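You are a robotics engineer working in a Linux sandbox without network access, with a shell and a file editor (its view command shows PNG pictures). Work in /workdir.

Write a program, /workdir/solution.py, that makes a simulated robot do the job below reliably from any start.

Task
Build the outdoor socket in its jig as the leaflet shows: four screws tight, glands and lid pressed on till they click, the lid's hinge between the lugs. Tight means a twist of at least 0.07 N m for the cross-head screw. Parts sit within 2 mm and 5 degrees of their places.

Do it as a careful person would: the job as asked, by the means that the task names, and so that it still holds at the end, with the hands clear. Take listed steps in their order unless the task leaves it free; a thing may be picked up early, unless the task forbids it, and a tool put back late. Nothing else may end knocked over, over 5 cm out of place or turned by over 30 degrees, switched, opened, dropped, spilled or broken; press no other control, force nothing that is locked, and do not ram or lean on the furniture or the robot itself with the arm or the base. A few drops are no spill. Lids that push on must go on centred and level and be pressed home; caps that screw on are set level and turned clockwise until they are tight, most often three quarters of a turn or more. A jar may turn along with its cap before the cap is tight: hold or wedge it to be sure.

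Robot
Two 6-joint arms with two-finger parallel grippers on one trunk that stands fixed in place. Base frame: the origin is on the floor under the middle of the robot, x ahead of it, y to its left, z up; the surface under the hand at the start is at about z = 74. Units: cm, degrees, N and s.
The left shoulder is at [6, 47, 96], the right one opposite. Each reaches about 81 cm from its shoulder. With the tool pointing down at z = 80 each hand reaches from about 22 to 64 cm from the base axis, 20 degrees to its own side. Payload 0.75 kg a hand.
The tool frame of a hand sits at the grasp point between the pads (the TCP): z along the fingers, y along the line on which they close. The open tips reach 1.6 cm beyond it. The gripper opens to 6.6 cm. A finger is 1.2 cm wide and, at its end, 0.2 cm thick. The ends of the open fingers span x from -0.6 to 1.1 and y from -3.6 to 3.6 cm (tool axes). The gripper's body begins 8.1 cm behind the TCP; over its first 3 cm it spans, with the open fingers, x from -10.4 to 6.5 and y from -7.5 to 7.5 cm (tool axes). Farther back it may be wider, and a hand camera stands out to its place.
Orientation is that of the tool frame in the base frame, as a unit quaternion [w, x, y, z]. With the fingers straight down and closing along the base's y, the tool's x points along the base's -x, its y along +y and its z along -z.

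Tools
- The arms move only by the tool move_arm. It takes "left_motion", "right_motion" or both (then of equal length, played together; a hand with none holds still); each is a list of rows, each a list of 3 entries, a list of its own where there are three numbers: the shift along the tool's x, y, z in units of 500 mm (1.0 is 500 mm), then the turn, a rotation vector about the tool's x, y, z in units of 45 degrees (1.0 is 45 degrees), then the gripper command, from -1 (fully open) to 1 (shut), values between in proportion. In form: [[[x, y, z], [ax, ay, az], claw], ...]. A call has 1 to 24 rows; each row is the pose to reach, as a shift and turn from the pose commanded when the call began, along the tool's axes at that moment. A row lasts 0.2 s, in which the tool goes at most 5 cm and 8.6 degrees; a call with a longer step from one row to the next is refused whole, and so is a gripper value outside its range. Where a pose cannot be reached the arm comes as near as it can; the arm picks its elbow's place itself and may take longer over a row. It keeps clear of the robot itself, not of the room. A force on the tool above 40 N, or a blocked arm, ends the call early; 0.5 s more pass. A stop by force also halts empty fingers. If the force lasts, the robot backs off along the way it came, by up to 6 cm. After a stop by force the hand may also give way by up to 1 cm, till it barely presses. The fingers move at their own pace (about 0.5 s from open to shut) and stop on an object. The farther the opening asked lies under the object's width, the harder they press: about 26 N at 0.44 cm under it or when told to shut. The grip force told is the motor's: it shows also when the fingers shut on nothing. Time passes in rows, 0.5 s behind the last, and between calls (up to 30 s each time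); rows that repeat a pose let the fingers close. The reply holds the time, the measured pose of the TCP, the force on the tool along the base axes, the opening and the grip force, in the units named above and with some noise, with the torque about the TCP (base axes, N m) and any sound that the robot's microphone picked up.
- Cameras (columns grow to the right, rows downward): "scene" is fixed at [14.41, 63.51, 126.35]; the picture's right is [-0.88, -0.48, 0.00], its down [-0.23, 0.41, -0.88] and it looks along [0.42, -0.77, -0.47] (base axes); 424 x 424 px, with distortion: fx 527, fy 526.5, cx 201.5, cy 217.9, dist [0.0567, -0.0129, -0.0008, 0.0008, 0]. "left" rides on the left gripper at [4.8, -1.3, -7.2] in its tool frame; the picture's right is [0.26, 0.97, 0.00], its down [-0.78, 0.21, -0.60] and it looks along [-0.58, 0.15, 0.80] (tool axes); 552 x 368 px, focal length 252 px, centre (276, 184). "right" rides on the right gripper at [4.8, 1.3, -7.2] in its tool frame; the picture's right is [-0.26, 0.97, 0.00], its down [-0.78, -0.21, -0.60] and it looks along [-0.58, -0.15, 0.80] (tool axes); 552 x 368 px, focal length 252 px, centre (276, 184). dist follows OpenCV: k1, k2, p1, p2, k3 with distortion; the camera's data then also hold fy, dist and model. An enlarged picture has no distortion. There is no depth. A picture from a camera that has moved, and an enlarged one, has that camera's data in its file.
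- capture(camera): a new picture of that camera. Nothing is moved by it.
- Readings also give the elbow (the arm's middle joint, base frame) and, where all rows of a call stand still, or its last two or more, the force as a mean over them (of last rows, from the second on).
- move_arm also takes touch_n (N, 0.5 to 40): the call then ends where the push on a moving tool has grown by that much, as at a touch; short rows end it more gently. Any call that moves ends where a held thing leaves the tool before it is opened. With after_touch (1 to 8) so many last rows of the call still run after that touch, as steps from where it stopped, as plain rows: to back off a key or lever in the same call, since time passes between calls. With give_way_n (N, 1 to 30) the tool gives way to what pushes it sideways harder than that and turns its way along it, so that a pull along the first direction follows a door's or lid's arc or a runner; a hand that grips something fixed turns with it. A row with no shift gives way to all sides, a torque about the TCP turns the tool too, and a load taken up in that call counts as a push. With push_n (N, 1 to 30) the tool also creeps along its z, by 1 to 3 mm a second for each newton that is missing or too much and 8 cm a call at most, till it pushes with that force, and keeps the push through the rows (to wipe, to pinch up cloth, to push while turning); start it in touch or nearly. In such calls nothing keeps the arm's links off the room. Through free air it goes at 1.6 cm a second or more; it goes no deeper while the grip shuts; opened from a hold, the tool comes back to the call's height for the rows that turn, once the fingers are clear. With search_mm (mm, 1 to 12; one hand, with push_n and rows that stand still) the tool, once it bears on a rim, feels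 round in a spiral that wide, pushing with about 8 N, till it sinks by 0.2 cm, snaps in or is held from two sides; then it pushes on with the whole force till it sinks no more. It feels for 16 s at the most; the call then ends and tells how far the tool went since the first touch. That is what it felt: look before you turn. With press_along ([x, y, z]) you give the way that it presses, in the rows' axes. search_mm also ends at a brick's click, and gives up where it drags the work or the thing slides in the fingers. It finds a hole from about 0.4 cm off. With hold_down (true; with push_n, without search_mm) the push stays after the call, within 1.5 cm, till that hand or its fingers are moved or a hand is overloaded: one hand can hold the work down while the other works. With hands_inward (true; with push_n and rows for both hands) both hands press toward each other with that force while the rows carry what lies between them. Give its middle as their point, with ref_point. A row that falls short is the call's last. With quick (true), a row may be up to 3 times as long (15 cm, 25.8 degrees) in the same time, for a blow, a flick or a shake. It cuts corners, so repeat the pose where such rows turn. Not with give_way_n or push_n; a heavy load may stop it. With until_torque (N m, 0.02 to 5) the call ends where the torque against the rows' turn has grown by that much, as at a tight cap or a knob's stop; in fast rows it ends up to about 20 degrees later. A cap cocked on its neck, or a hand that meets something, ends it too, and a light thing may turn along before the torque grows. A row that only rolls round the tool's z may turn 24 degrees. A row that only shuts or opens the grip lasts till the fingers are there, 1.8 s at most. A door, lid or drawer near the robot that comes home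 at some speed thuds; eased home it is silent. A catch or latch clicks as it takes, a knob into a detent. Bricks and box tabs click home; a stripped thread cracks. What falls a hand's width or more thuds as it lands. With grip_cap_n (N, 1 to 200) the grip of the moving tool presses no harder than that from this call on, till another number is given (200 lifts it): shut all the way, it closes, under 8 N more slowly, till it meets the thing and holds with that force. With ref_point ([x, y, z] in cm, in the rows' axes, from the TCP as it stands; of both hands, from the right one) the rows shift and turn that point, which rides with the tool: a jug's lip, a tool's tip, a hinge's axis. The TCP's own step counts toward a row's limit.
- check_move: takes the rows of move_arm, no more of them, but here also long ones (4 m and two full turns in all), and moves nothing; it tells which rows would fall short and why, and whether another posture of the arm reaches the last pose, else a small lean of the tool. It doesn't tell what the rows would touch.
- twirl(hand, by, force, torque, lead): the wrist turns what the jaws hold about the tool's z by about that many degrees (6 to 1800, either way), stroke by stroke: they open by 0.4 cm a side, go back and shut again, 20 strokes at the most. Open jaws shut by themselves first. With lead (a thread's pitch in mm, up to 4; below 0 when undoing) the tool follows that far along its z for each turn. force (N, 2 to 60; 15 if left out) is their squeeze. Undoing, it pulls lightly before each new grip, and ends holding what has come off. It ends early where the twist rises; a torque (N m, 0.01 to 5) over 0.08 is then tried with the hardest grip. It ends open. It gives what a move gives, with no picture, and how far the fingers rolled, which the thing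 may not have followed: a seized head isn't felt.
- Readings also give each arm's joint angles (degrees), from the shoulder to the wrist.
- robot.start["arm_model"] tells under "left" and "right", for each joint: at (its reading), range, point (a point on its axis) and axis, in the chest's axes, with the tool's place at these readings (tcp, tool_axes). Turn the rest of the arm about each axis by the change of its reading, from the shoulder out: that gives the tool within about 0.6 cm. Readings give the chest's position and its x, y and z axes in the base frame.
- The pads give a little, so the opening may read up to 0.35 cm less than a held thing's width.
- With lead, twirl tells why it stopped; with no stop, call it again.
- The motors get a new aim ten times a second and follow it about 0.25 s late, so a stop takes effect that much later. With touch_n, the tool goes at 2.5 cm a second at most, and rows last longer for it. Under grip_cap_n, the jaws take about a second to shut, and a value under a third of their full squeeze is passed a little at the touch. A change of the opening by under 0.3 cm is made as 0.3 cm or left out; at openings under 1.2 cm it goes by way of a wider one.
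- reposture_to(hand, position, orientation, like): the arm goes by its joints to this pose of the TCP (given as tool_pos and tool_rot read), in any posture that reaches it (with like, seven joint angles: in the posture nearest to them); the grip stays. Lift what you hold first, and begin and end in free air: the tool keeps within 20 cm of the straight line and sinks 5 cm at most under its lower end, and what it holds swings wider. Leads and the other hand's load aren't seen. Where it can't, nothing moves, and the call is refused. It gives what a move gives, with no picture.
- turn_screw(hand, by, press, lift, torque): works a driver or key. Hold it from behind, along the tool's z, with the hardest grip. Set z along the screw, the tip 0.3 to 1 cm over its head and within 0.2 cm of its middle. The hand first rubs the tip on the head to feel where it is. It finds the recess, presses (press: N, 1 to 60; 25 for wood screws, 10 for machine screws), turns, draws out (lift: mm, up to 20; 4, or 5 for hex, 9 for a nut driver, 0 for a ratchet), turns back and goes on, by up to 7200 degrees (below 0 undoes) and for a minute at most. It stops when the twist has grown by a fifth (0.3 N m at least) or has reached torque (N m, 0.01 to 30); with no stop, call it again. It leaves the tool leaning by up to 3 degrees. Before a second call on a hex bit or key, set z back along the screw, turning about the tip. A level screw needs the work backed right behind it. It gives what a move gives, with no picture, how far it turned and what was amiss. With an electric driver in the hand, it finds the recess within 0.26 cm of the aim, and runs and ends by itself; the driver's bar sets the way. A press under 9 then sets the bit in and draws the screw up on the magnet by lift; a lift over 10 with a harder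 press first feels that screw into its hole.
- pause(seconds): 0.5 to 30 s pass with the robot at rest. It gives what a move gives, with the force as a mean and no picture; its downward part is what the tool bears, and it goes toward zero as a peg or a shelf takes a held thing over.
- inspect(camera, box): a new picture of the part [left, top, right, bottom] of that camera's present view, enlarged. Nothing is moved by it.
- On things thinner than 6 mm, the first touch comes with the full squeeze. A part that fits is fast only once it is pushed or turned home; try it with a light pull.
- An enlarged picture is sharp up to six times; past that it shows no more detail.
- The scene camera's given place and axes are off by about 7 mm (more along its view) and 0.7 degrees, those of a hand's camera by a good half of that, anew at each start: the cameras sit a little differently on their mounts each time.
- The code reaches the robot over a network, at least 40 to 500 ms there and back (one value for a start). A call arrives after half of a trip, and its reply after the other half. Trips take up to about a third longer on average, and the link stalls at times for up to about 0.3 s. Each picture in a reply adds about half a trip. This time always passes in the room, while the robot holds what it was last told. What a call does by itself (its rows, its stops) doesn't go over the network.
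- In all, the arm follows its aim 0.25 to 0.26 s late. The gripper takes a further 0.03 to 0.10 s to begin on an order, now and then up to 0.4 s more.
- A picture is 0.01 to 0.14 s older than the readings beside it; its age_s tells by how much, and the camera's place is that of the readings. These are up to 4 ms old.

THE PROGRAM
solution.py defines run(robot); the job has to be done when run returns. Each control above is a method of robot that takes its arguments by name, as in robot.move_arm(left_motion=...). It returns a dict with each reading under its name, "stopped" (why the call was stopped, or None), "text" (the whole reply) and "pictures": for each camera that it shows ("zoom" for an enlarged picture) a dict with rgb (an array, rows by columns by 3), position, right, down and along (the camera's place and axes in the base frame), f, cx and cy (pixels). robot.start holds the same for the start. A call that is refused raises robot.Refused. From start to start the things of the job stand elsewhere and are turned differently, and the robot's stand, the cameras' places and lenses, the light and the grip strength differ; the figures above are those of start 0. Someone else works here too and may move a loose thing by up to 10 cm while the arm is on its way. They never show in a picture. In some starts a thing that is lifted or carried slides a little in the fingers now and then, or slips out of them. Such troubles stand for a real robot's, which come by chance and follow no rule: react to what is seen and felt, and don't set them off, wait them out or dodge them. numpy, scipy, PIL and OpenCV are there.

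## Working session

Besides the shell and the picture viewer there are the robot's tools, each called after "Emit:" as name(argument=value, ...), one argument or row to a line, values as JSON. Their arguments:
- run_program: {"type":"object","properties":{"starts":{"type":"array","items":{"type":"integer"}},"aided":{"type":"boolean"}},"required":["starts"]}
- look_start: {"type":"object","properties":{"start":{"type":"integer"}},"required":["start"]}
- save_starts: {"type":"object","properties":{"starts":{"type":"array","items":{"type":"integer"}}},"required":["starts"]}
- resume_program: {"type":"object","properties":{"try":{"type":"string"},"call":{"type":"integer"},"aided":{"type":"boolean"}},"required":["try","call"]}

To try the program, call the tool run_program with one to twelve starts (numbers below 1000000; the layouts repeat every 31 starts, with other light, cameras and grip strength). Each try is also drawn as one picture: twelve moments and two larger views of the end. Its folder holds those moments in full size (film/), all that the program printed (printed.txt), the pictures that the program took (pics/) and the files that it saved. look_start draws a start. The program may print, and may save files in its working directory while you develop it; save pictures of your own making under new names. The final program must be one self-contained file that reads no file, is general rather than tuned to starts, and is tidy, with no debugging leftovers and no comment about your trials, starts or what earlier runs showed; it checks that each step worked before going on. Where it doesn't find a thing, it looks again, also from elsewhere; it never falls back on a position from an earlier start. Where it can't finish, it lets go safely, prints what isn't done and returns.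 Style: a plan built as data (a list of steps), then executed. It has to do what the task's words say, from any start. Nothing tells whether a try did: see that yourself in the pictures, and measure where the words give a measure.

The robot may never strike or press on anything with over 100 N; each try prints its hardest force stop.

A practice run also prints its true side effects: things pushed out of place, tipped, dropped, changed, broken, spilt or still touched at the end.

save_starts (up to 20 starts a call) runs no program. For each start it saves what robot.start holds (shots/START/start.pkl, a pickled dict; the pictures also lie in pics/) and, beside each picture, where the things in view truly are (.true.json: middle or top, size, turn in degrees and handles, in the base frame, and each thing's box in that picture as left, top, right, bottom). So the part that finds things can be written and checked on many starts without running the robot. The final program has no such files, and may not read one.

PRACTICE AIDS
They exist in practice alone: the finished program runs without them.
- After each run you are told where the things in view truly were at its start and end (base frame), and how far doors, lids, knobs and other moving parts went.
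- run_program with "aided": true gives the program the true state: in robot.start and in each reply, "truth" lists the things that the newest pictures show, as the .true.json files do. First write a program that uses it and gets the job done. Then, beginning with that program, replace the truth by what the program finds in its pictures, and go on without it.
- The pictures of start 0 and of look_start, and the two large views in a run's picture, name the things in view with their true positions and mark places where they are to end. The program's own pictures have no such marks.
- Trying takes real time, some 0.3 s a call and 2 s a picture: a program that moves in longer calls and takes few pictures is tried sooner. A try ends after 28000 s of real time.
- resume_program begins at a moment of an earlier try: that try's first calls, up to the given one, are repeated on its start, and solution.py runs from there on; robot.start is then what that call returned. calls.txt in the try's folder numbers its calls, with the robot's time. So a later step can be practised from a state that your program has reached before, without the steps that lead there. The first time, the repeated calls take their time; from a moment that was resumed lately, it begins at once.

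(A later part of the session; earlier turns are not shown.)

```bash
cd /workdir; cat dev/tail.py dev/vv.py; ls runs | tail -14; awk '/^STEP 4/,0' runs/061_start7/dev.txt | grep -v 'chi\|jaws\|doubt\|settle' | cut -c1-200 | head -70
```

```text
# ================================================================ DEV
import pickle, base64, zlib
np.set_printoptions(suppress=True, linewidth=200, precision=2)
import builtins
_out = open('dev.txt', 'w')
def print(*a, **k):
    builtins.print(*a, **k, file=_out, flush=True)
    if str(a[0]).startswith(('TROUBLE', 'ALL DONE', 'CRASH')): builtins.print(*a)
class Counted:
    def __init__(s, robot, n=0):
        s._r, s.n, s.pics, s.truth, s.clock = robot, n, 0, None, 0
        s.start = robot.start
    def __getattr__(s, k):
        f = getattr(s._r, k)
        if k == 'Refused': return f
        def g(**a):
            s.n += 1
            r = f(**a)
            if k == 'inspect': s.pics += 1
            s.truth = r.get('truth', s.truth); s.clock = r.get('clock', s.clock)
            if k == 'check_move' and 'short' in r['text']: print('  [%d] CHECK' % s.n, r['text'][:400])
            if 'out of reach' in r['text']: print('  [%d] SHORT' % s.n, [l for l in r['text'].split('\n') if 'out of reach' in l])
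            if r.get('stopped'): print('  [%d] STOPPED' % s.n, r['stopped'])
            for l in r['text'].split('\n'):
                if any(w in l.lower() for w in ('sound', 'snap', 'click', 'thud', 'crack', 'heard', 'microphone')): print('  [%d] ' % s.n, l[:200])
            return r
        return g
LOG = []
_match = Eyes.match
def _m(self, arm, pic, thing, guesses, reach, prior):
    fit = _match(self, arm, pic, thing, guesses, reach, prior)
    if pic.f > arm.lens.f * 1.001 or len(guesses) < 4:
        W = arm.T @ arm.camera @ fit.T; g = min(guesses, key=lambda g: norm(rotvec(inv(g) @ W)))
        print('  [%d p%d] %s sees %s %.2f n%d reach %.1f d' % (self.robot.n, self.robot.pics, arm.side[0], thing.name, fit.score, fit.count, reach), (W - g)[:3, 3], rotvec(W @ inv(g)).round(1))
        names = {id(t.shape): t.name for t in self.things}
        LOG.append(dict(n=self.robot.n, p=self.robot.pics, side=arm.side, name=thing.name, holds=[(h.name, T) for h, T in thing.holds], T=fit.T, score=fit.score, guesses=guesses, reach=reach, prior=prior,
                        others=[(names.get(id(s), round(arm.width, 2)), T) for s, T in self.around(arm, thing, guesses[0])],
                        cam=arm.T @ arm.camera, camera=arm.camera, q=arm.q, truth=self.robot.truth, errors=arm.errors.copy(), P=arm.covariance, info=fit.info, count=fit.count, evidence=fit.evidence))
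    return fit
Eyes.match = _m
def traced(cls, name, show):
    f = getattr(cls, name)
    def g(self, *a, **k):
        r = f(self, *a, **k); print('[%d] %s' % (self.robot.n, name), show(self, r, *a, **k)); return r
    setattr(cls, name, g)
traced(Driving, 'clearing', lambda s, r, a, p: (p.T[:3, 3], r))
traced(Hands, 'plan', lambda s, r, p, *a: r and (p.name, a, r[0].side, r[1].lean, apply(r[1].T, TIP), 'F' if r[1].flipped else 'n', r[2][:2, 3], round(yaw_of(r[2])), (r[2] @ r[1].T)[:3, 2], r[3]))
traced(Hands, 'pick', lambda s, r, arm, p, g: (r, arm.width, None if not r else untwist(g.T @ arm.grip)))
traced(Arm, 'jaws', lambda s, r, o, *a: (o, s.width))
traced(Arm, 'settle', lambda s, r, T, *a, **k: (s.off(T), rotvec(s.T @ inv(T))))
SET = []
_follow = Arm.follow
def _f(self, path, learn=0.6, rest=1, **o):
    sag, q0 = self.sag.copy(), self.q
    r = _follow(self, path, learn, rest, **o)
    if learn != 0.6: SET.append(dict(n=self.robot.n, side=self.side, path=path[-5:], q0=q0, q=self.q, sag=sag, way=self.way, off=self.off(self.tool(path[-1])), held=self.held and self.held.name))
    return r
Arm.follow = _f
def dump(b):
    idx = lambda t: None if t is None else b.things.index(t)
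    return dict(n=b.robot.n, pics=b.robot.pics, start={k: v for k, v in b.robot.start.items()},
                arms=[{k: (idx(v) if k == 'held' else v) for k, v in a.__dict__.items() if k not in ('robot', 'lens')} for a in b.arms],
                things=[dict({k: v for k, v in t.__dict__.items() if k in ('T', 'fixed', 'height', 'done', 'fallen', 'last_seen')}, holds=[(idx(h), T) for h, T in t.holds]) for t in b.things],
                extra=getattr(b, 'extra', None), at_block=getattr(b, 'at_block', None))
def mark(b, name):
    d = dump(b); st = d['start'] = {k: v for k, v in d['start'].items() if k != 'truth'}
    st['pictures'] = {k: {kk: (vv[:1, :1] * 0 if kk == 'rgb' else vv) for kk, vv in v.items()} for k, v in st['pictures'].items()}
    pickle.dump(d, open('at_%s.pkl' % name, 'wb')); print('MARK', name, 'call', b.robot.n, 'clock', b.robot.clock)
def begin(cls, robot, state):
    if state is None:
        b = cls(Counted(robot)); b.extra = None; return b
    d = pickle.loads(zlib.decompress(base64.b64decode(state)))
    r = Counted(robot, d['n']); r.start = d['start']
    for v in r.start['pictures'].values(): v['rgb'] = np.zeros((368, 552, 3), np.uint8)
    b = cls(r); b.extra = d['extra']; b.at_block = d.get('at_block')
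    for a, s in zip(b.arms, d['arms']):
        a.__dict__.update(s); a.held = None if s['held'] is None else b.things[s['held']]
    for t, s in zip(b.things, d['things']):
        t.__dict__.update(s); t.hold([(b.things[i], T) for i, T in s['holds']])
    return b
def tru(b, name):
    for t in b.robot.truth or []:
        if name in t['name']: print('  TRUTH', t['name'], t['centre'], 'yaw', wrap(t.get('yaw', 0) + 90), 'tilt', t.get('tilt'))
def run(robot):
    b = begin(Job, robot, STATE)
    try: experiment(b)
    except Trouble as e: print('TROUBLE', e)
    except Exception:
        import traceback; print('CRASH', traceback.format_exc()[-700:])
    finally:
        pickle.dump(LOG, open('log.pkl', 'wb')); pickle.dump(SET, open('set.pkl', 'wb')); mark(b, 'end'); print(('.' * 99 + '\n') * 0, end='')
def again(f, *a, n=3):
    for k in range(n):
        try: return f(*a)
        except Slipped as e: print('SLIP', e)
    raise Trouble('slips')
def near_truth(b, name, p):
    c=[t for t in b.robot.truth or [] if name in t['name']]
    if c:
        t=min(c,key=lambda x:norm(np.subtract(x['centre'][:2],p[:2]))); print('  TRUTH', t['name'], t.get('pivot',t['centre']), 'yaw', t.get('yaw',t.get('now')), 'tilt', t.get('tilt'), t.get('foot_top_z','')); return t
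# usage: vv.py ncol scale RUN:p[r] ...
import sys; sys.path.insert(0,'/workdir/dev')
from lib import *
ims=[]; k=float(sys.argv[2])
for a in sys.argv[3:]:
    run,q=a.split(':'); run=run.replace('_','_start') if 'start' not in run else run
    L=log(run); p=int(q.rstrip('r')); pic=zoom(run,p); im=pic.rgb.copy()
    if not q.endswith('r') and p in L:
        o=ob(run,p); O=Outline(pic,look_of(L[p]),o[1],o[2],4.0)
        if len(O.P):
            u,n,off,w=O.search(pic,o[1],3); g=(w*np.exp(-.5*(off/1.2)**2)).max(1)
            for c,v,sg in zip(u,g,O.signed):
                x,y=np.round(c).astype(int); im[max(y,0):y+2,max(x,0):x+2]=((0,255,0) if sg else (0,255,255)) if v>.3 else ((255,0,0) if sg else (255,0,255))
    if k!=1: im=cv2.resize(im,None,fx=k,fy=k,interpolation=cv2.INTER_AREA if k<1 else cv2.INTER_CUBIC)
    cv2.putText(im,a,(2,12),0,.45,(255,255,0),1); ims.append(im)
save('/tmp/a.png',mont(ims,int(sys.argv[1])))
060_start29
060_start3
061_start11
061_start13
061_start14
061_start16
061_start17
061_start18
061_start19
061_start25
061_start28
061_start5
061_start6
061_start7
STEP 4 lay the terminal strip into the box
[121] plan ('terminal strip', (False,), 'left', 0, array([-0. , -0. ,  0.6]), 'F', array([29.,  3.]), -75, array([-0.,  0., -1.]), False)
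  [128 p36] l sees terminal strip 1.00 n456 reach 1.5 d [ 0.04  0.11 -0.05] [0.2 0.2 0.4]
  [130 p37] l sees terminal strip 0.99 n658 reach 0.6 d [ 0.02 -0.01  0.  ] [0. 0. 0.]
[142] pick (False, 4.59, None)
[142] plan ('terminal strip', (False,), 'left', 0, array([0. , 0. , 0.6]), 'n', array([29.,  3.]), -75, array([-0.,  0., -1.]), False)
  [146 p38] l sees terminal strip 0.14 n427 reach 1.5 d [0.89 1.62 0.73] [ 0.2  0.1 -0.4]
[146] pick (False, 4.59, None)
  [154 p40] l sees jig 0.66 n1006 reach 0.7 d [ 0.05  0.19 -0.4 ] [0.2 0.5 0. ]
  [161 p42] r sees jig 0.75 n994 reach 0.6 d [-0.01  0.02 -0.02] [-0.  -0.1  0.2]
  [165 p44] r sees jig 0.70 n1096 reach 0.6 d [ 0.01 -0.08  0.01] [-0.2 -0.  -0. ]
  [169 p46] l sees jig 0.78 n743 reach 0.6 d [ 0.04  0.07 -0.01] [-0.  -0.1  0.1]
  [173 p48] l sees jig 0.71 n1239 reach 0.6 d [-0.   -0.01  0.  ] [ 0.1 -0.  -0.2]
  [175 p50] l sees terminal strip 0.21 n234 reach 1.0 d [-0.64 -0.61  0.38] [ 0.2 -0.2 -5.3]
  [178 p51] r sees jig 0.80 n1589 reach 0.5 d [-0.06 -0.04 -0.04] [0.  0.1 0.1]
  [184 p53] l sees jig 0.72 n1875 reach 0.5 d [0.1  0.06 0.01] [ 0.1 -0.1 -0. ]
  [188 p55] r sees jig 0.75 n1018 reach 0.6 d [ 0.04 -0.03 -0.02] [-0.1 -0.1  0. ]
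  [197 p58] l sees jig 0.78 n1436 reach 0.5 d [0.03 0.02 0.  ] [ 0.1 -0.1 -0.1]
  [203 p60] r sees jig 0.80 n1326 reach 0.5 d [-0.03  0.02 -0.03] [ 0.1 -0.  -0. ]
  [207 p62] r sees jig 0.65 n1468 reach 0.6 d [ 0.03 -0.06 -0.11] [-0.3 -0.2  0.1]
TROUBLE in 4 lay the terminal strip into the box : could not find the terminal strip
  [218 p66] l sees jig 0.67 n1033 reach 0.6 d [ 0.08  0.11 -0.17] [0.1 0.2 0.1]
  [225 p68] r sees jig 0.74 n961 reach 0.5 d [ 0.03 -0.01 -0.03] [-0.  -0.1  0. ]
  [229 p70] r sees jig 0.69 n1088 reach 0.6 d [ 0.03 -0.04  0.03] [-0.1  0.  -0.1]
  [233 p72] l sees jig 0.79 n729 reach 0.6 d [-0.    0.03 -0.01] [-0.  -0.   0.1]
  [235 p74] l sees terminal strip 0.22 n190 reach 1.0 d [-1.54  0.5   1.48] [  0.6  -0.2 -11.7]
  [238 p75] l sees jig 0.71 n1206 reach 0.6 d [ 0.09 -0.02  0.04] [ 0.1 -0.2 -0.1]
  [242 p77] r sees jig 0.78 n1593 reach 0.5 d [-0.    0.03 -0.03] [0.1 0.  0.1]
  [248 p79] l sees jig 0.72 n1877 reach 0.5 d [0.04 0.04 0.03] [ 0.1 -0.1 -0.1]
  [252 p81] r sees jig 0.75 n1001 reach 0.6 d [-0.03 -0.02 -0.04] [-0. -0.  0.]
  [261 p84] l sees jig 0.78 n1432 reach 0.5 d [ 0.05  0.07 -0.02] [ 0.1 -0.1  0. ]
  [267 p86] r sees jig 0.80 n1322 reach 0.5 d [-0.03  0.04  0.01] [ 0.1 -0.   0. ]
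  [271 p88] r sees jig 0.63 n1436 reach 0.6 d [ 0.04  0.02 -0.04] [-0.2 -0.2  0.1]
TROUBLE in 4 lay the terminal strip into the box : could not find the terminal strip
  [282 p92] l sees jig 0.67 n1010 reach 0.6 d [ 0.    0.04 -0.13] [-0.   0.2 -0. ]
  [289 p94] r sees jig 0.75 n1017 reach 0.5 d [-0.06 -0.03 -0.02] [ 0.  0. -0.]
  [293 p96] r sees jig 0.69 n1097 reach 0.6 d [ 0.06 -0.07  0.01] [-0.1 -0.  -0.1]
  [297 p98] l sees jig 0.77 n725 reach 0.6 d [-0.01  0.    0.02] [-0.  -0.1  0.1]
  [301 p100] l sees jig 0.71 n1267 reach 0.6 d [-0.   -0.04  0.03] [ 0.  -0.  -0.1]
  [305 p102] r sees jig 0.78 n1587 reach 0.5 d [-0.05  0.03 -0.01] [0.1 0.1 0.1]
  [311 p104] l sees jig 0.71 n1894 reach 0.5 d [0.09 0.06 0.01] [ 0.2 -0.2  0. ]
  [315 p106] r sees jig 0.74 n1059 reach 0.6 d [0.04 0.02 0.01] [ 0.1 -0.1  0. ]
  [324 p109] l sees jig 0.78 n1441 reach 0.5 d [ 0.    0.08 -0.04] [ 0.2 -0.1 -0. ]
  [330 p111] r sees jig 0.81 n1325 reach 0.5 d [-0.03 -0.03 -0.02] [-0. -0. -0.]
  [334 p113] r sees jig 0.62 n1423 reach 0.6 d [ 0.    0.02 -0.07] [-0.2 -0.1  0.1]
TROUBLE in 4 lay the terminal strip into the box : could not find the terminal strip
  [345 p117] l sees jig 0.66 n997 reach 0.6 d [ 0.01  0.03 -0.1 ] [-0.   0.2  0. ]
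  [352 p119] r sees jig 0.75 n1043 reach 0.5 d [-0.02 -0.   -0.03] [0.  0.  0.1]
  [356 p121] r sees jig 0.69 n1093 reach 0.6 d [ 0.06 -0.04  0.04] [-0.1 -0.  -0.1]
  [360 p123] l sees jig 0.78 n735 reach 0.6 d [0.   0.08 0.  ] [ 0.  -0.   0.2]
  [364 p125] l sees jig 0.71 n1226 reach 0.6 d [ 0.03 -0.05  0.04] [ 0.  -0.1 -0.1]
  [368 p127] r sees jig 0.79 n1613 reach 0.5 d [-0.03  0.04  0.01] [0.2 0.1 0. ]
  [374 p129] l sees jig 0.72 n1844 reach 0.5 d [ 0.03 -0.01  0.04] [-0.  -0.1 -0. ]
  [378 p131] r sees jig 0.75 n1008 reach 0.6 d [ 0.03 -0.02 -0.  ] [ 0.  -0.1 -0. ]
  [387 p134] l sees jig 0.78 n1438 reach 0.5 d [ 0.03  0.09 -0.03] [ 0.2 -0.1  0. ]
  [389 p136] l sees terminal strip 0.26 n225 reach 1.0 d [-3.56 -1.12  2.12] [-0.2 -0.1 -0.3]
  [394 p137] r sees jig 0.80 n1326 reach 0.5 d [-0.    0.02  0.  ] [ 0.1 -0.  -0.1]
  [398 p139] r sees jig 0.64 n1445 reach 0.6 d [ 0.01  0.04 -0.08] [-0.2 -0.1  0.2]
  [403 p142] l sees terminal strip 0.21 n300 reach 1.0 d [-0.16  0.08 -0.92] [ 0.  -0.2  3.2]
TROUBLE in 4 lay the terminal strip into the box : could not find the terminal strip
  [410 p144] l sees jig 0.67 n977 reach 0.6 d [ 0.01  0.09 -0.11] [-0.   0.3  0.1]
  [417 p146] r sees jig 0.74 n1028 reach 0.5 d [ 0.01 -0.03  0.01] [-0. -0.  0.]
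  [421 p148] r sees jig 0.69 n1110 reach 0.6 d [ 0.05 -0.1  -0.  ] [-0.2 -0.  -0.1]
  [425 p150] l sees jig 0.78 n764 reach 0.6 d [-0.02  0.07 -0.04] [0.1 0.  0.1]
  [429 p152] l sees jig 0.71 n1233 reach 0.6 d [ 0.07 -0.08  0.09] [-0.  -0.2 -0.1]
  [433 p154] r sees jig 0.80 n1604 reach 0.5 d [ 0.01 -0.01  0.  ] [ 0.1  0.  -0. ]
  [439 p156] l sees jig 0.72 n1874 reach 0.5 d [ 0.02  0.01 -0.  ] [ 0.1 -0.1 -0.1]
  [443 p158] r sees jig 0.74 n1019 reach 0.6 d [-0.04  0.04 -0.01] [0.1 0.  0. ]
  [452 p161] l sees jig 0.78 n1446 reach 0.5 d [-0.03  0.04 -0.03] [ 0.1 -0.1 -0. ]
  [458 p163] r sees jig 0.80 n1327 reach 0.5 d [ 0.01 -0.03  0.  ] [ 0.1 -0.  -0.1]
```

```bash
cd /workdir; export OMP_NUM_THREADS=1 OPENBLAS_NUM_THREADS=1; awk '/^STEP 4/,0' runs/061_start7/dev.txt | cut -c1-200 | head -34; grep -n '' runs/061_start7/calls.txt | sed -n '125,147p' | cut -c1-250; python3 dev/vv.py 3 0.9 061_7:36 061_7:37 061_7:38r
```

```text
STEP 4 lay the terminal strip into the box
[121] plan ('terminal strip', (False,), 'left', 0, array([-0. , -0. ,  0.6]), 'F', array([29.,  3.]), -75, array([-0.,  0., -1.]), False)
[122] jaws (4.6, 4.59)
  [128 p36] l sees terminal strip 1.00 n456 reach 1.5 d [ 0.04  0.11 -0.05] [0.2 0.2 0.4]
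    chi 0.6 [-0.    0.    0.05  0.23 -0.23  0.  ] [0.01 0.01 0.03 0.45 0.45 0.26] [-0.3 -0.1  0.1  1.6 -1.3 -0.2 -1.9  1.2 -0.1]
  [130 p37] l sees terminal strip 0.99 n658 reach 0.6 d [ 0.02 -0.01  0.  ] [0. 0. 0.]
    chi 0.0 [-0.   -0.   -0.   -0.   -0.04  0.  ] [0.01 0.01 0.02 0.42 0.58 0.32] [-0.3 -0.1  0.1  1.6 -1.3 -0.2 -1.9  1.2 -0.1]
[138] settle (array([-0.02,  0.07, -0.1 ]), array([-0.19,  0.1 ,  0.09]))
[140] jaws (0, 1.29)
[141] jaws (4.6, 4.59)
[142] pick (False, 4.59, None)
[142] plan ('terminal strip', (False,), 'left', 0, array([0. , 0. , 0.6]), 'n', array([29.,  3.]), -75, array([-0.,  0., -1.]), False)
[143] jaws (4.6, 4.59)
  [146 p38] l sees terminal strip 0.14 n427 reach 1.5 d [0.89 1.62 0.73] [ 0.2  0.1 -0.4]
[146] pick (False, 4.59, None)
[147] jaws (6.6, 6.6)
  [154 p40] l sees jig 0.66 n1006 reach 0.7 d [ 0.05  0.19 -0.4 ] [0.2 0.5 0. ]
    chi 6.2 [-0.06 -0.19  0.4  -0.22 -0.54 -0.05] [0.04 0.03 0.04 0.15 0.15 0.15] [-0.5  0.  -0.1  1.7 -1.3 -0.4 -2.   1.3 -0.1]
  [161 p42] r sees jig 0.75 n994 reach 0.6 d [-0.01  0.02 -0.02] [-0.  -0.1  0.2]
    chi 0.5 [ 0.01 -0.02  0.02  0.    0.1  -0.16] [0.03 0.01 0.05 0.14 0.17 0.11] [-1.2 -0.3  0.2  4.4  2.2 -0.7 -0.5  0.7 -0.1]
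  [165 p44] r sees jig 0.70 n1096 reach 0.6 d [ 0.01 -0.08  0.01] [-0.2 -0.  -0. ]
    chi 0.8 [-0.01  0.08 -0.01  0.2   0.02  0.02] [0.02 0.04 0.06 0.14 0.16 0.13] [-1.2 -0.3  0.3  4.4  2.1 -0.7 -0.5  0.7 -0.1]
  [169 p46] l sees jig 0.78 n743 reach 0.6 d [ 0.04  0.07 -0.01] [-0.  -0.1  0.1]
    chi 0.3 [-0.05 -0.07  0.01  0.    0.05 -0.11] [0.03 0.03 0.06 0.15 0.17 0.12] [-0.5  0.  -0.2  1.7 -1.3 -0.3 -2.   1.3 -0.1]
  [173 p48] l sees jig 0.71 n1239 reach 0.6 d [-0.   -0.01  0.  ] [ 0.1 -0.  -0.2]
    chi 0.6 [ 0.    0.01 -0.   -0.09  0.03  0.16] [0.02 0.03 0.04 0.17 0.15 0.13] [-0.5 -0.  -0.1  1.7 -1.3 -0.3 -2.   1.3 -0.1]
  [175 p50] l sees terminal strip 0.21 n234 reach 1.0 d [-0.64 -0.61  0.38] [ 0.2 -0.2 -5.3]
  [178 p51] r sees jig 0.80 n1589 reach 0.5 d [-0.06 -0.04 -0.04] [0.  0.1 0.1]
    chi 0.9 [ 0.06  0.04  0.04 -0.05 -0.11 -0.09] [0.01 0.01 0.04 0.13 0.13 0.1 ] [-1.2 -0.4  0.3  4.4  2.1 -0.6 -0.5  0.7 -0.1]
  [184 p53] l sees jig 0.72 n1875 reach 0.5 d [0.1  0.06 0.01] [ 0.1 -0.1 -0. ]
    chi 0.8 [-0.1  -0.06 -0.01 -0.09  0.11  0.05] [0.02 0.02 0.03 0.13 0.13 0.1 ] [-0.5  0.  -0.2  1.7 -1.2 -0.4 -2.   1.3 -0.1]
  [188 p55] r sees jig 0.75 n1018 reach 0.6 d [ 0.04 -0.03 -0.02] [-0.1 -0.1  0. ]
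    chi 0.4 [-0.04  0.03  0.02  0.06  0.11 -0.04] [0.04 0.01 0.05 0.16 0.16 0.12] [-1.2 -0.3  0.3  4.4  2.1 -0.7 -0.5  0.7 -0. ]
  [197 p58] l sees jig 0.78 n1436 reach 0.5 d [0.03 0.02 0.  ] [ 0.1 -0.1 -0.1]
125:125 195.6 s move_arm
126:126 195.7 s check_move
127:127 200.1 s move_arm
128:128 200.3 s inspect
129:129 202.1 s move_arm
130:130 202.2 s inspect
131:131 204.8 s move_arm
132:132 207.4 s move_arm
133:133 209.8 s move_arm
134:134 212.5 s move_arm
135:135 215.1 s move_arm
136:136 217.8 s move_arm
137:137 220.4 s move_arm
138:138 223.0 s move_arm
139:139 224.9 s move_arm
140:140 226.5 s move_arm
141:141 228.3 s move_arm
142:142 230.2 s move_arm
143:143 232.7 s move_arm
144:144 232.8 s check_move
145:145 234.3 s move_arm
146:146 234.4 s inspect
147:147 236.4 s move_arm
```

View /tmp/a.png

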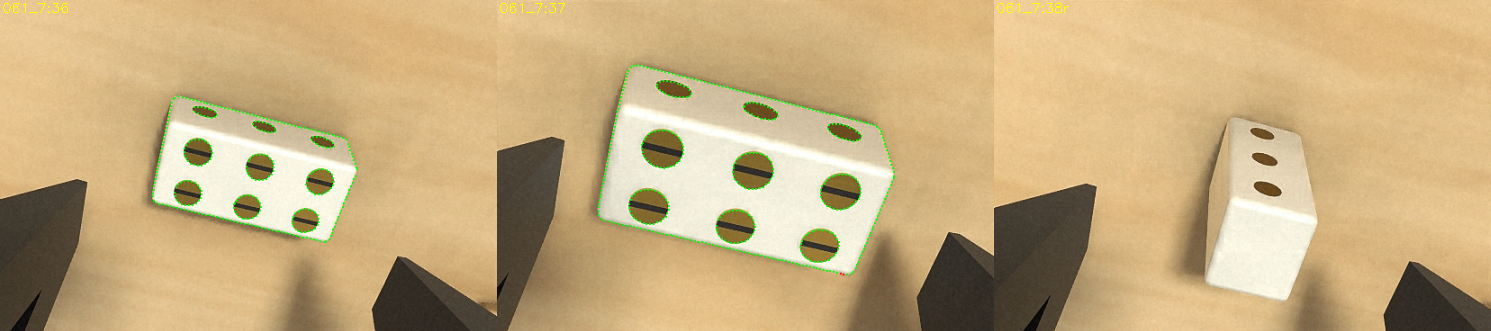

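```bash
cd /workdir; grep -A12 "plan ('terminal strip'" runs/0[56]*/dev.txt | grep -E "pick|jaws \(0" | awk '{print $1,$2,$3,$4,$5}' | cut -c1-100 | tail -50;  awk '/^STEP 4/,/^STEP 6/' runs/061_start16/dev.txt | grep -v 'chi\|jaws\|doubt\|settle' | cut -c1-200 | head -70
```

```text
runs/060_start1/dev.txt-[159] jaws (0, 1.48) 
runs/060_start1/dev.txt-[161] pick (True, 1.48, array([-0.01,
runs/060_start11/dev.txt-[132] jaws (0, 3.27) 
runs/060_start11/dev.txt-[134] pick (True, 3.27, array([
runs/060_start11/dev.txt-[166] jaws (0, 1.48) 
runs/060_start11/dev.txt-[168] pick (True, 1.48, array([-0.01,
runs/060_start16/dev.txt-[116] jaws (0, 1.48) 
runs/060_start16/dev.txt-[118] pick (True, 1.48, array([
runs/060_start16/dev.txt-[152] jaws (0, 1.48) 
runs/060_start16/dev.txt-[154] pick (True, 1.48, array([
runs/060_start2/dev.txt-[138] jaws (0, 1.5) 
runs/060_start2/dev.txt-[140] pick (True, 1.5, array([
runs/060_start20/dev.txt-[142] jaws (0, 1.48) 
runs/060_start20/dev.txt-[144] pick (True, 1.48, array([-0.39,
runs/060_start23/dev.txt-[111] jaws (0, 1.48) 
runs/060_start23/dev.txt-[113] pick (True, 1.48, array([-0.
runs/060_start23/dev.txt-[142] jaws (0, 1.48) 
runs/060_start23/dev.txt-[144] pick (True, 1.48, array([
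runs/060_start28/dev.txt-[112] jaws (0, 1.47) 
runs/060_start28/dev.txt-[114] pick (True, 1.47, array([-0.05,
runs/060_start28/dev.txt-[148] jaws (0, 1.47) 
runs/060_start28/dev.txt-[150] pick (True, 1.47, array([-0.
runs/060_start29/dev.txt-[241] jaws (0, 1.48) 
runs/060_start29/dev.txt-[276] jaws (0, 1.48) 
runs/060_start29/dev.txt-[278] pick (True, 1.48, array([
runs/060_start3/dev.txt-[104] jaws (0, 1.49) 
runs/061_start11/dev.txt-[137] jaws (0, 3.27) 
runs/061_start11/dev.txt-[139] pick (True, 3.27, array([
runs/061_start11/dev.txt-[171] jaws (0, 1.48) 
runs/061_start11/dev.txt-[173] pick (True, 1.48, array([
runs/061_start16/dev.txt-[132] jaws (0, 1.48) 
runs/061_start16/dev.txt-[134] pick (True, 1.48, array([
runs/061_start16/dev.txt-[166] jaws (0, 1.48) 
runs/061_start16/dev.txt-[168] pick (True, 1.48, array([
runs/061_start19/dev.txt-[106] jaws (0, 1.5) 
runs/061_start19/dev.txt-[141] jaws (0, 1.47) 
runs/061_start25/dev.txt-[149] jaws (0, 1.48) 
runs/061_start25/dev.txt-[151] pick (True, 1.48, array([-0.1
runs/061_start25/dev.txt-[180] jaws (0, 1.48) 
runs/061_start25/dev.txt-[182] pick (True, 1.48, array([
runs/061_start28/dev.txt-[122] jaws (0, 1.47) 
runs/061_start28/dev.txt-[124] pick (True, 1.47, array([
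runs/061_start28/dev.txt-[151] jaws (0, 1.47) 
runs/061_start28/dev.txt-[153] pick (True, 1.47, array([-0.03,
runs/061_start5/dev.txt-[150] jaws (0, 1.48) 
runs/061_start5/dev.txt-[183] jaws (0, 1.49) 
runs/061_start5/dev.txt-[185] pick (True, 1.49, array([-0.25,
runs/061_start7/dev.txt-[140] jaws (0, 1.29) 
runs/061_start7/dev.txt-[142] pick (False, 4.59, None)
runs/061_start7/dev.txt-[146] pick (False, 4.59, None)
STEP 4 lay the terminal strip into the box
[118] plan ('terminal strip', (False,), 'left', 0, array([0.  , 0.  , 1.17]), 'F', array([32.,  0.]), 180, array([-0.,  0., -1.]), False)
  [126 p42] l sees terminal strip 0.99 n345 reach 1.4 d [-0.01  0.17 -0.04] [-0.1 -0.5  0.1]
  [128 p43] l sees terminal strip 0.99 n455 reach 0.5 d [0.02 0.01 0.04] [-0.1 -0.2  0.1]
  [134 p44] l sees terminal strip 0.89 n379 reach 0.3 d [ 0.02  0.   -0.  ] [ 0.1 -1.  -0.2]
[134] pick (True, 1.48, array([ 0.01, -0.02,  0.03, -0.98, -0.12,  0.08]))
  [137 p45] l sees terminal strip 0.94 n379 reach 0.2 d [ 0.    0.01 -0.01] [ 0.4 -0.1  0. ]
   feel left 0.73 short 0.66 [0.04 0.16 0.66] [-0.4  0.8 -0.7]
   feel left 0.53 short 0.33 [0.   0.21 0.33] [-0.9  1.7 -0.4]
   feel left 0.33 short 0.11 [0.03 0.21 0.11] [-0.3  1.4 -0.6]
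   feel left 0.13 short -0.07 [ 0.06  0.18 -0.07] [-0.5  1.4 -0.7]
   feel left -0.07 short -0.12 [ 0.09  0.18 -0.12] [-2.4  4.4  3.5]
  [147 p46] l sees terminal strip 0.99 n347 reach 1.3 d [-0.01 -0.04 -0.1 ] [0.  0.1 0. ]
[147] plan ('terminal strip', (False,), 'right', 12, array([-0.  ,  0.  ,  1.17]), 'n', array([50.59, -4.94]), -180, array([ 0.21, -0.  , -0.98]), True)
  [155 p47] r sees terminal strip 0.93 n339 reach 1.3 d [ 0.   -0.38 -0.04] [-0.2 -0.7 -0.4]
  [157 p48] r sees terminal strip 0.95 n463 reach 0.4 d [ 0.   -0.01  0.04] [-0.1 -0.1  0.1]
  [168 p49] r sees terminal strip 0.86 n375 reach 0.3 d [ 0.03 -0.   -0.07] [ 0.3  0.  -0.1]
[168] pick (True, 1.48, array([ 0.05,  0.  , -0.04, -0.27, -0.09, -0.15]))
  [171 p50] r sees terminal strip 0.93 n379 reach 0.2 d [-0.02  0.    0.02] [-0.1  0.3 -0. ]
  [172 p51] r sees jig 0.80 n1399 reach 0.3 d [ 0.01 -0.01 -0.  ] [ 0.  -0.3 -0. ]
  line up [-0.08  0.11  2.42] [ 0.1  0.9 -0.3]
  [178 p52] r sees terminal strip 0.93 n380 reach 0.2 d [-0.01  0.    0.01] [-0.1  0.1  0. ]
  [179 p53] r sees jig 0.76 n1327 reach 0.1 d [ 0.   -0.02 -0.02] [0.  0.  0.1]
  line up [-0.07  0.02 -0.11] [-0.4  0.  -0.2]
  [180 p54] r sees terminal strip 0.93 n380 reach 0.2 d [-0. -0.  0.] [-0.  0.  0.]
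  [181 p55] r sees jig 0.76 n1329 reach 0.1 d [0.01 0.01 0.02] [ 0. -0.  0.]
  line up [-0.09  0.02  3.23] [-0.5  0.1 -0.2]
  [188 p56] r sees terminal strip 0.92 n187 reach 0.2 d [-0.01  0.01  0.01] [ 0.  -0.5 -0.2]
  [189 p57] r sees jig 0.46 n980 reach 0.1 d [-0.07 -0.05 -0.02] [0.  0.2 0. ]
  line up [ 0.02  0.09 -0.1 ] [-0.1 -0.6 -0.3]
  [196 p58] r sees terminal strip 0.94 n187 reach 0.2 d [-0.   -0.   -0.01] [0.1 0.4 0. ]
  [197 p59] r sees jig 0.46 n1023 reach 0.1 d [0.04 0.   0.01] [ 0.1 -0.  -0. ]
  line up [-0.06 -0.12 -0.04] [-0.1  0.5 -0.1]
  [204 p60] r sees terminal strip 0.94 n195 reach 0.2 d [-0.  0.  0.] [ 0.1  0.  -0. ]
  [205 p61] r sees jig 0.45 n1031 reach 0.1 d [ 0.    0.02 -0.01] [ 0.1 -0.   0. ]
  line up [0.03 0.05 0.1 ] [0.1 0.  0. ]
  [209 p62] r sees jig 0.61 n1615 reach 0.2 d [-0.07 -0.01 -0.03] [0.1 0.5 0.1]
  [210 p63] r sees terminal strip 0.94 n283 reach 0.6 d [ 0.05 -0.06  0.28] [-0.7 -8.2 -0.9]
  misfit terminal strip [-0.05  0.06  0.28  0.66  8.17 -0.87]
CPU 7
MARK s5 call 210 clock 330.9
STEP 5 get the terminal strip into its pocket
  [216 p64] r sees electric driver 0.87 n286 reach 1.9 d [ 0.2  -0.34 -0.14] [-0.7 -0.3  0.9]
  [218 p65] r sees electric driver 0.93 n257 reach 0.7 d [0.11 0.02 0.03] [ 0.1 -0.6 -0.2]
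  [220 p66] r sees electric driver 0.96 n267 reach 0.6 d [ 0.11 -0.    0.  ] [ 0.  -0.3 -0.1]
  [226 p67] r sees electric driver 0.81 n455 reach 0.6 d [0.17 0.09 0.01] [ 0.5 -0.6 -0. ]
  [229 p68] r sees electric driver 0.77 n459 reach 0.2 d [-0.02 -0.02  0.01] [-0.1  0.1 -0.1]
  [230 p69] r sees jig 0.67 n1355 reach 0.5 d [-0.06  0.02 -0.03] [ 0.2  0.3 -0.1]
  [231 p70] r sees terminal strip 0.95 n287 reach 0.6 d [-0.02 -0.02  0.08] [ 0.  -0.2 -0. ]
  misfit terminal strip [-0.03  0.08  0.36  0.62  8.39 -0.88]
  shove [-1.1  0.8  0. ] over 0.10 [-0.96  1.46  1.52] [-0.96  1.01  1.52]
   down [-0.01  0.16  0.18] [-0.91 -1.51 -1.93]
   end [0.18 0.14 0.24] [-1.8  -4.08 -1.75]
  [239 p71] r sees electric driver 0.78 n461 reach 0.2 d [-0.    0.02  0.01] [ 0.1 -0.   0.1]
  [240 p72] r sees jig 0.77 n1511 reach 0.3 d [-0.1  -0.02  0.1 ] [-0.3 -0.1  0.1]
  [241 p73] r sees terminal strip 0.95 n310 reach 0.6 d [ 0.05  0.21 -0.06] [ 2.2 -0.7  1.5]
  misfit terminal strip [-0.08 -0.13  0.3  -1.68  9.03  0.45]
  shove [-1.1 -0.8 -0. ] over 0.13 [-1.   -1.48  1.49] [-1.   -0.98  1.49]
   down [-0.02  0.05 -0.09] [-0.68 -1.64 -2.44]
   end [-0.13  0.06 -0.34] [ 1.91  4.35 -4.67]
  [249 p74] r sees electric driver 0.82 n461 reach 0.2 d [ 0.    0.01 -0.  ] [ 0. -0.  0.]
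  [250 p75] r sees jig 0.79 n967 reach 0.3 d [-0.08 -0.04 -0.01] [ 0.  -0.2 -0.1]
  [251 p76] r sees terminal strip 0.96 n385 reach 0.6 d [-0.27 -0.19 -0.07] [-1.5 10.5 -0.3]
  misfit terminal strip [ 0.19  0.06  0.23 -0.15 -1.46  0.08]
  shove [1.7 0.  0. ] over 0.19 [2.44 0.07 1.28] [1.87 0.07 1.28]
   down [ 0.04 -0.11 -0.14] [-0.51 -1.23 -1.61]
   end [-0.12  0.09 -0.11] [-2.91 -3.21 -2.14]
  [260 p77] r sees electric driver 0.78 n443 reach 0.2 d [-0.1   0.01 -0.56] [ 0.1  0.3 -0.2]
  [261 p78] r sees jig 0.63 n966 reach 0.3 d [ 0.05 -0.03 -0.07] [ 0.2  0.3 -0.1]
  [262 p79] r sees terminal strip 0.98 n122 reach 0.6 d [-0.11 -0.06  0.09] [-0.2 -0.  -0.1]
```

```bash
cd /workdir; export OMP_NUM_THREADS=1 OPENBLAS_NUM_THREADS=1; awk '/^STEP 5/,/^STEP 6/' runs/061_start16/dev.txt | grep -v 'chi\|jaws\|doubt\|settle' | cut -c1-200 | sed -n '30,110p'; python3 dev/vv.py 3 0.9 061_16:76 061_16:77 061_16:78 061_16:79 061_16:82 061_16:85
```

```text
  misfit terminal strip [ 0.3   0.12  0.33  0.05 -1.45  0.02]
  shove [1.7 0.  0. ] over 0.30 [2.55 0.12 1.37] [1.86 0.12 1.37]
   down [0.13 0.1  0.18] [-0.91 -2.32 -1.81]
   end [-0.08  0.2  -0.05] [-2.05 -2.29 -2.05]
  [270 p80] r sees electric driver 0.79 n443 reach 0.2 d [ 0.05  0.01 -0.04] [-0.  -0.1  0.3]
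  [271 p81] r sees jig 0.79 n979 reach 0.2 d [-0.01  0.01 -0.  ] [ 0.1  0.1 -0. ]
  [272 p82] r sees terminal strip 0.98 n139 reach 0.6 d [0.18 0.01 0.  ] [-0.1 -0.   0. ]
  misfit terminal strip [ 0.12  0.11  0.33  0.17 -1.42  0.06]
  shove [1.1 0.8 0. ] over 0.11 [1.2  1.48 1.36] [1.2  0.98 1.36]
   down [-0.1   0.02  0.07] [-0.22  0.26 -1.21]
   end [ 0.12 -0.32  0.05] [-2.02 -4.64 -0.95]
  [282 p83] r sees electric driver 0.81 n437 reach 0.2 d [-0.29 -0.02 -0.79] [-0.   0.9 -0. ]
  [283 p84] r sees jig 0.82 n1102 reach 0.2 d [0.01 0.   0.03] [-0.3 -0.   0.1]
  [284 p85] r sees terminal strip 0.94 n142 reach 0.6 d [ 0.05  0.08 -0.07] [ 0.8 -0.1  0.1]
  misfit terminal strip [ 0.07  0.03  0.26 -0.61 -1.3   0.14]
  shove [1.7 0.  0. ] over 0.07 [2.33 0.04 1.3 ] [1.85 0.04 1.3 ]
   down [-0.05 -0.31 -0.15] [-0.48 -1.07 -2.23]
   end [-0.01  0.47  0.07] [-1.71 -1.4  -2.21]
  [292 p86] r sees electric driver 0.80 n427 reach 0.2 d [-0.02  0.03 -0.02] [ 0.1  0.1 -0.1]
  [293 p87] r sees jig 0.66 n974 reach 0.2 d [-0.05 -0.01 -0.06] [0.  0.3 0.1]
  [294 p88] r sees terminal strip 0.96 n128 reach 0.6 d [-0.08  0.04 -0.  ] [-0.3 -0.2 -1.2]
  misfit terminal strip [ 0.14 -0.01  0.26 -0.3  -1.12 -1.08]
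  shove [1.7 0.  0. ] over 0.14 [ 2.4  -0.03  1.29] [ 1.84 -0.03  1.29]
   down [0.   0.02 0.09] [ 0.54  0.14 -2.23]
   end [-0.11  0.32 -0.06] [-2.18 -2.54 -2.04]
  [303 p89] r sees electric driver 0.81 n435 reach 0.2 d [ 0.02  0.01 -0.02] [ 0.  -0.1  0.1]
  [304 p90] r sees jig 0.64 n998 reach 0.2 d [ 0.01  0.03 -0.03] [-0.   0.1  0.3]
  [305 p91] r sees terminal strip 0.98 n147 reach 0.6 d [ 0.02 -0.03  0.02] [-0.5 -0.1  0.8]
  misfit terminal strip [ 0.13  0.02  0.27  0.22 -1.   -0.3 ]
  shove [1.7 0.  0. ] over 0.13 [2.39 0.01 1.3 ] [1.83 0.01 1.3 ]
   down [ 0.03 -0.17 -0.15] [-1.24 -2.38 -1.79]
   end [0.01 0.14 0.08] [-2.43 -2.35 -2.38]
  [313 p92] r sees electric driver 0.80 n429 reach 0.2 d [0.   0.   0.01] [ 0.  -0.  -0.1]
  [314 p93] r sees jig 0.82 n985 reach 0.2 d [0.03 0.   0.01] [ 0.  -0.1 -0.1]
  [315 p94] r sees terminal strip 0.98 n136 reach 0.6 d [ 0.04  0.03 -0.02] [-0.   0.1  0.2]
  misfit terminal strip [ 0.08 -0.01  0.26  0.22 -1.13 -0.07]
  shove [1.7 0.  0. ] over 0.08 [ 2.34 -0.02  1.29] [ 1.82 -0.02  1.29]
   down [0.15 0.56 0.58] [-0.08 -0.14 -2.05]
   end [-0.16  0.08 -0.14] [-1.59 -2.27 -2.07]
  [327 p95] r sees electric driver 0.79 n425 reach 0.2 d [ 0.01 -0.02  0.  ] [-0.1 -0.  -0.1]
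  [328 p96] r sees jig 0.79 n977 reach 0.2 d [-0.02 -0.03 -0.02] [-0.   0.1 -0.1]
  [329 p97] r sees terminal strip 0.97 n129 reach 0.6 d [-0.03 -0.    0.02] [0.2 0.2 0.3]
  misfit terminal strip [ 0.12 -0.01  0.28  0.04 -1.28  0.2 ]
  shove [1.7 0.  0. ] over 0.12 [ 2.38 -0.    1.31] [ 1.81 -0.    1.31]
   down [-0.   -0.21 -0.04] [-0.17 -0.49 -1.84]
   end [-0.06  0.33  0.01] [-2.41 -3.4  -2.08]
  [338 p98] r sees electric driver 0.81 n434 reach 0.2 d [0.02 0.   0.  ] [ 0.  -0.1  0. ]
  [339 p99] r sees jig 0.81 n987 reach 0.2 d [0.03 0.03 0.  ] [ 0.  -0.1 -0. ]
  [340 p100] r sees terminal strip 0.98 n140 reach 0.6 d [ 0.03  0.03 -0.01] [-0.1 -0.  -0.3]
  misfit terminal strip [ 0.09 -0.04  0.27  0.13 -1.24 -0.11]
  shove [1.7 0.  0. ] over 0.09 [ 2.34 -0.05  1.31] [ 1.8  -0.05  1.31]
   down [0.02 0.14 0.14] [-1.19 -1.94 -1.83]
   end [-0.13  0.31  0.07] [-2.67 -2.5  -2.01]
  [350 p101] r sees electric driver 0.82 n428 reach 0.2 d [ 0.03  0.01 -0.  ] [ 0.  -0.1  0.2]
  [351 p102] r sees jig 0.83 n972 reach 0.2 d [-0.04 -0.03 -0.  ] [-0.1  0.  -0.1]
  [352 p103] r sees terminal strip 0.96 n150 reach 0.6 d [-0.01  0.   -0.01] [-0.1 -0.1 -0.3]
  misfit terminal strip [ 0.09 -0.04  0.26  0.24 -1.13 -0.45]
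  shove [1.7 0.  0. ] over 0.09 [ 2.35 -0.06  1.3 ] [ 1.79 -0.06  1.3 ]
   down [ 0.04 -0.05  0.02] [ 0.34  0.51 -2.37]
   end [-0.13  0.34  0.05] [-2.01 -2.07 -2.07]
  [364 p104] r sees electric driver 0.80 n432 reach 0.2 d [0.05 0.   0.02] [ 0.  -0.2 -0.3]
  [365 p105] r sees jig 0.81 n969 reach 0.2 d [0.   0.01 0.02] [-0.  0. -0.]
  [366 p106] r sees terminal strip 0.97 n138 reach 0.6 d [ 0.01  0.   -0.01] [0.  0.1 0.4]
  misfit terminal strip [ 0.09 -0.04  0.25  0.22 -1.21 -0.04]
  shove [1.7 0.  0. ] over 0.09 [ 2.34 -0.05  1.29] [ 1.78 -0.05  1.29]
   down [-0.09  0.35  0.28] [-0.98 -2.05 -2.09]
   end [-0.13  0.29 -0.03] [-2.36 -2.24 -2.03]
  [374 p107] r sees electric driver 0.80 n430 reach 0.2 d [ 0.02 -0.01 -0.01] [-0.1 -0.1 -0. ]
  [375 p108] r sees jig 0.81 n982 reach 0.2 d [-0.02  0.02 -0.01] [0.  0.1 0. ]
  [376 p109] r sees terminal strip 0.97 n129 reach 0.6 d [-0.03 -0.    0.02] [0.1 0.1 0.1]
  misfit terminal strip [ 0.11 -0.04  0.28  0.09 -1.35  0.04]
  shove [1.7 0.  0. ] over 0.11 [ 2.37 -0.04  1.31] [ 1.77 -0.04  1.31]
   down [ 0.04  0.01 -0.01] [-0.93 -2.04 -2.18]
   end [-0.12  0.17  0.12] [-1.92 -2.47 -2.11]
  [387 p110] r sees electric driver 0.81 n433 reach 0.2 d [ 0.02  0.   -0.02] [-0.  -0.1  0.2]
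  [388 p111] r sees jig 0.79 n963 reach 0.2 d [ 0.03 -0.01  0.  ] [-0.   0.  -0.1]
  [389 p112] r sees terminal strip 0.96 n147 reach 0.6 d [ 0.01  0.01 -0.02] [-0.3 -0.1 -0.4]
  misfit terminal strip [ 0.1  -0.05  0.26  0.35 -1.22 -0.38]
  shove [1.7 0.  0. ] over 0.10 [ 2.36 -0.06  1.29] [ 1.76 -0.06  1.29]
   down [ 0.01 -0.02  0.02] [-0.37 -0.5  -2.56]
   end [-0.13  0.31  0.11] [-2.64 -2.52 -1.53]
```

View /tmp/a.png

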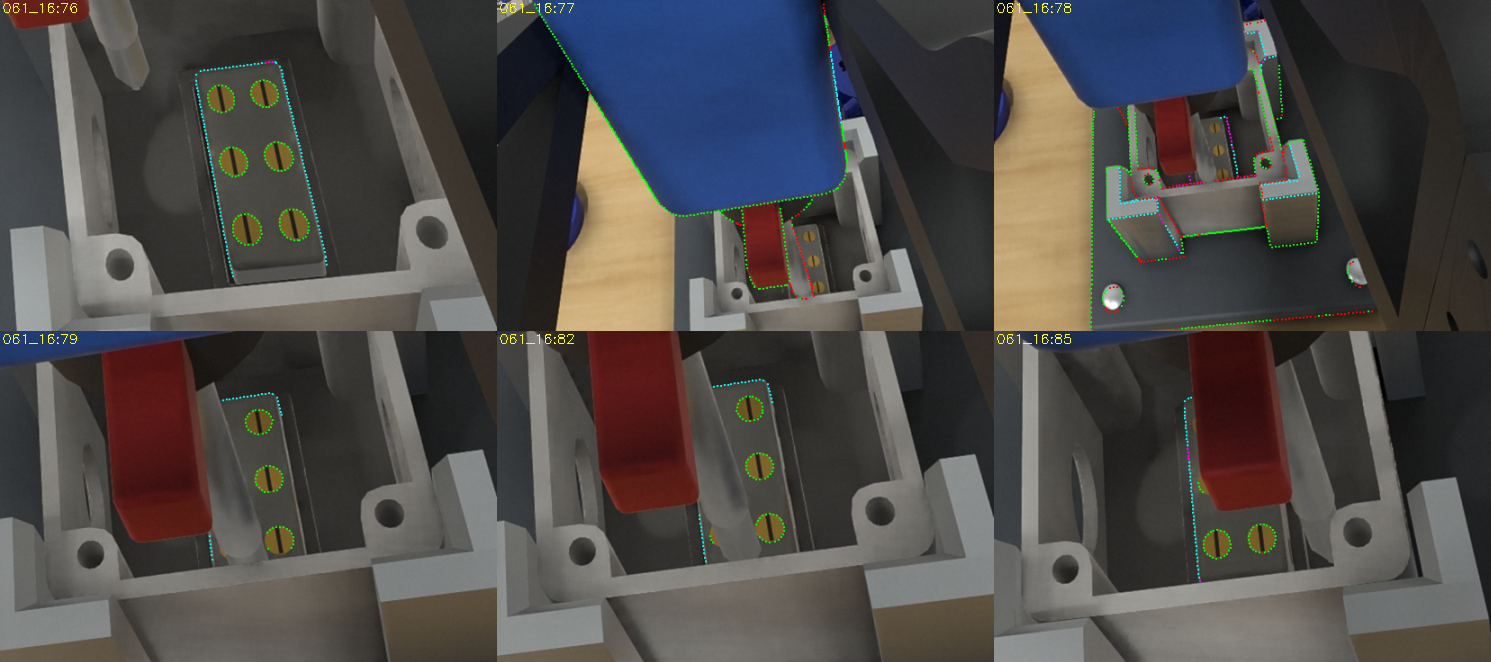

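```bash
cd /workdir; for d in runs/05[6-9]_* runs/06*; do echo "== $d $(awk '/^STEP 4/,/^STEP 6/' $d/dev.txt 2>/dev/null| grep -c shove)"; awk '/^STEP 4/,/^STEP 6/' $d/dev.txt 2>/dev/null| grep 'misfit\|^STEP 5' | cut -c1-90 | sed 's/misfit terminal strip//' | awk 'NR<=2||1{a[NR]=$0} END{for(i=1;i<=NR;i++) if(i<=1||i>=NR-1) printf "%s |", a[i]; print ""}'; done | paste - - | grep misfit -v | grep '\[' | sed 's/STEP 5 get the terminal strip into its pocket//' | cut -c1-230
```

```text
== runs/056_start12 1	   [ 0.15  0.04  0.24  0.64 -9.68  0.88] |   [-0.12  0.02  0.04  1.3  -0.07  0.18] |
== runs/056_start14 2	   [-0.01  0.1   0.49 -0.4   7.41 -0.17] |   [-0.09 -0.05  0.34 -0.6   8.95  0.21] |   [ 0.12 -0.05  0.09 -0.41 -0.57 -0.06] |
== runs/057_start2 2	   [-0.04  0.1   0.59  0.99  5.77  0.17] |   [ 0.13 -0.02  0.04 -0.25 -0.44  0.04] |STEP 5 press in the right gland |
== runs/057_start8 3	   [ 0.06  0.13  0.27 18.56 -0.24  0.01] |   [ 0.1   0.08  0.16  0.82 -1.22  1.18] |STEP 5 press in the right gland |
== runs/058_start15 14	   [-0.1   0.11  0.34 18.51  0.23 -0.33] |   [-0.01 -0.01  0.12 -0.69  0.51 -0.08] |STEP 5 press in the right gland |
== runs/058_start16 1	   [-0.11  0.    0.37  0.33  9.03 -0.25] |   [ 0.07  0.01  0.   -0.9   0.04 -1.53] |STEP 5 press in the right gland |
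== runs/058_start19 1	   [ 0.09 -0.    0.34  0.11 -7.54 -1.89] |   [-0.13  0.03  0.03  0.52  0.53  0.03] |STEP 5 press in the right gland |
== runs/058_start23 2	   [  0.    -0.18   0.31 -19.94  -0.53   1.35] |   [ 0.03  0.03  0.1  -0.09 -0.58  0.72] |STEP 5 press in the right gland |
== runs/059_start12 0	   [-0.02 -0.01 -0.03  0.81  0.46 -0.46] | |
== runs/059_start19 1	   [ -0.02  -0.18   0.25 -19.3    0.17   0.16] |   [  0.07  -0.19   0.29 -19.37  -0.41   0.34] |   [ 0.08  0.09  0.09 -0.35 -1.04 -0.15] |
== runs/059_start27 1	   [-0.02  0.65  0.41 28.72  0.1  -0.17] |   [ 0.05  0.65  0.49 28.8  -0.32 -0.11] |   [ 0.07 -0.09  0.08 -0.69 -0.97  0.08] |
== runs/059_start9 0	   [-0.07  0.04  0.07 -0.6   1.33 -0.1 ] | |
== runs/060_start1 0	   [ 0.04 -0.02  0.01  1.23  0.03  0.18] | |
== runs/060_start11 0	   [ 0.02  0.03 -0.02  0.93  0.12 -0.18] | |
== runs/060_start16 4	   [-0.11  0.04  0.27  0.96  7.91 -0.02] |   [-0.09  0.02  0.25 -1.41  9.13  0.12] |   [ 0.12 -0.02  0.14 -1.78 -0.71 -0.1 ] |
== runs/060_start2 0	   [ 0.1   0.03 -0.03 -0.44 -1.29  0.22] | |
== runs/060_start20 0	   [-0.11  0.05 -0.06  1.67  0.89 -0.03] | |
== runs/060_start23 0	   [ 0.1   0.02  0.14  0.39 -1.55  0.09] | |
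== runs/060_start28 0	   [-0.01 -0.08  0.07 -0.47  0.32  0.02] | |
== runs/060_start29 16	   [-0.15  0.07  0.28  0.55  7.96 -0.11] |   [ 0.11 -0.06  0.28  0.06 -1.33 -0.35] |   [ 0.02 -0.07  0.17 -0.04 -1.18 -0.1 ] |
== runs/060_start3 0	   [ 0.06 -0.    0.06  0.98 -0.69  0.46] | |
== runs/061_start11 0	   [ 0.05 -0.02 -0.01  0.31 -0.28  0.1 ] | |
== runs/061_start16 112	   [-0.05  0.06  0.28  0.66  8.17 -0.87] |   [ 0.16 -0.04  0.47  0.74 -1.94 -0.08] |   [ 0.17 -0.04  0.47  0.2  -2.3  -0.21] |
== runs/061_start19 3	   [ 0.07 -0.08  0.24 -1.06 -7.48  0.12] |   [-0.22 -0.09  0.26  0.61  1.45 -0.19] |   [-0.09 -0.05  0.2   0.24  1.2  -1.5 ] |
== runs/061_start25 3	   [ 0.07 -0.09  0.28 -1.02 -7.93 -0.35] |   [-0.   -0.03  0.42 -0.01 -7.6  -0.03] |   [-0.08  0.1   0.12  0.91  0.68  0.18] |
== runs/061_start28 1	   [ 0.19 -0.    0.23 -0.97 -8.11 -0.31] |   [ 0.14 -0.01  0.41 -1.13 -8.09 -0.27] |   [-0.15 -0.02  0.09 -0.21  0.59 -0.27] |
== runs/061_start5 0	   [-0.03  0.09  0.01 -0.57  0.67  0.3 ] | |
```

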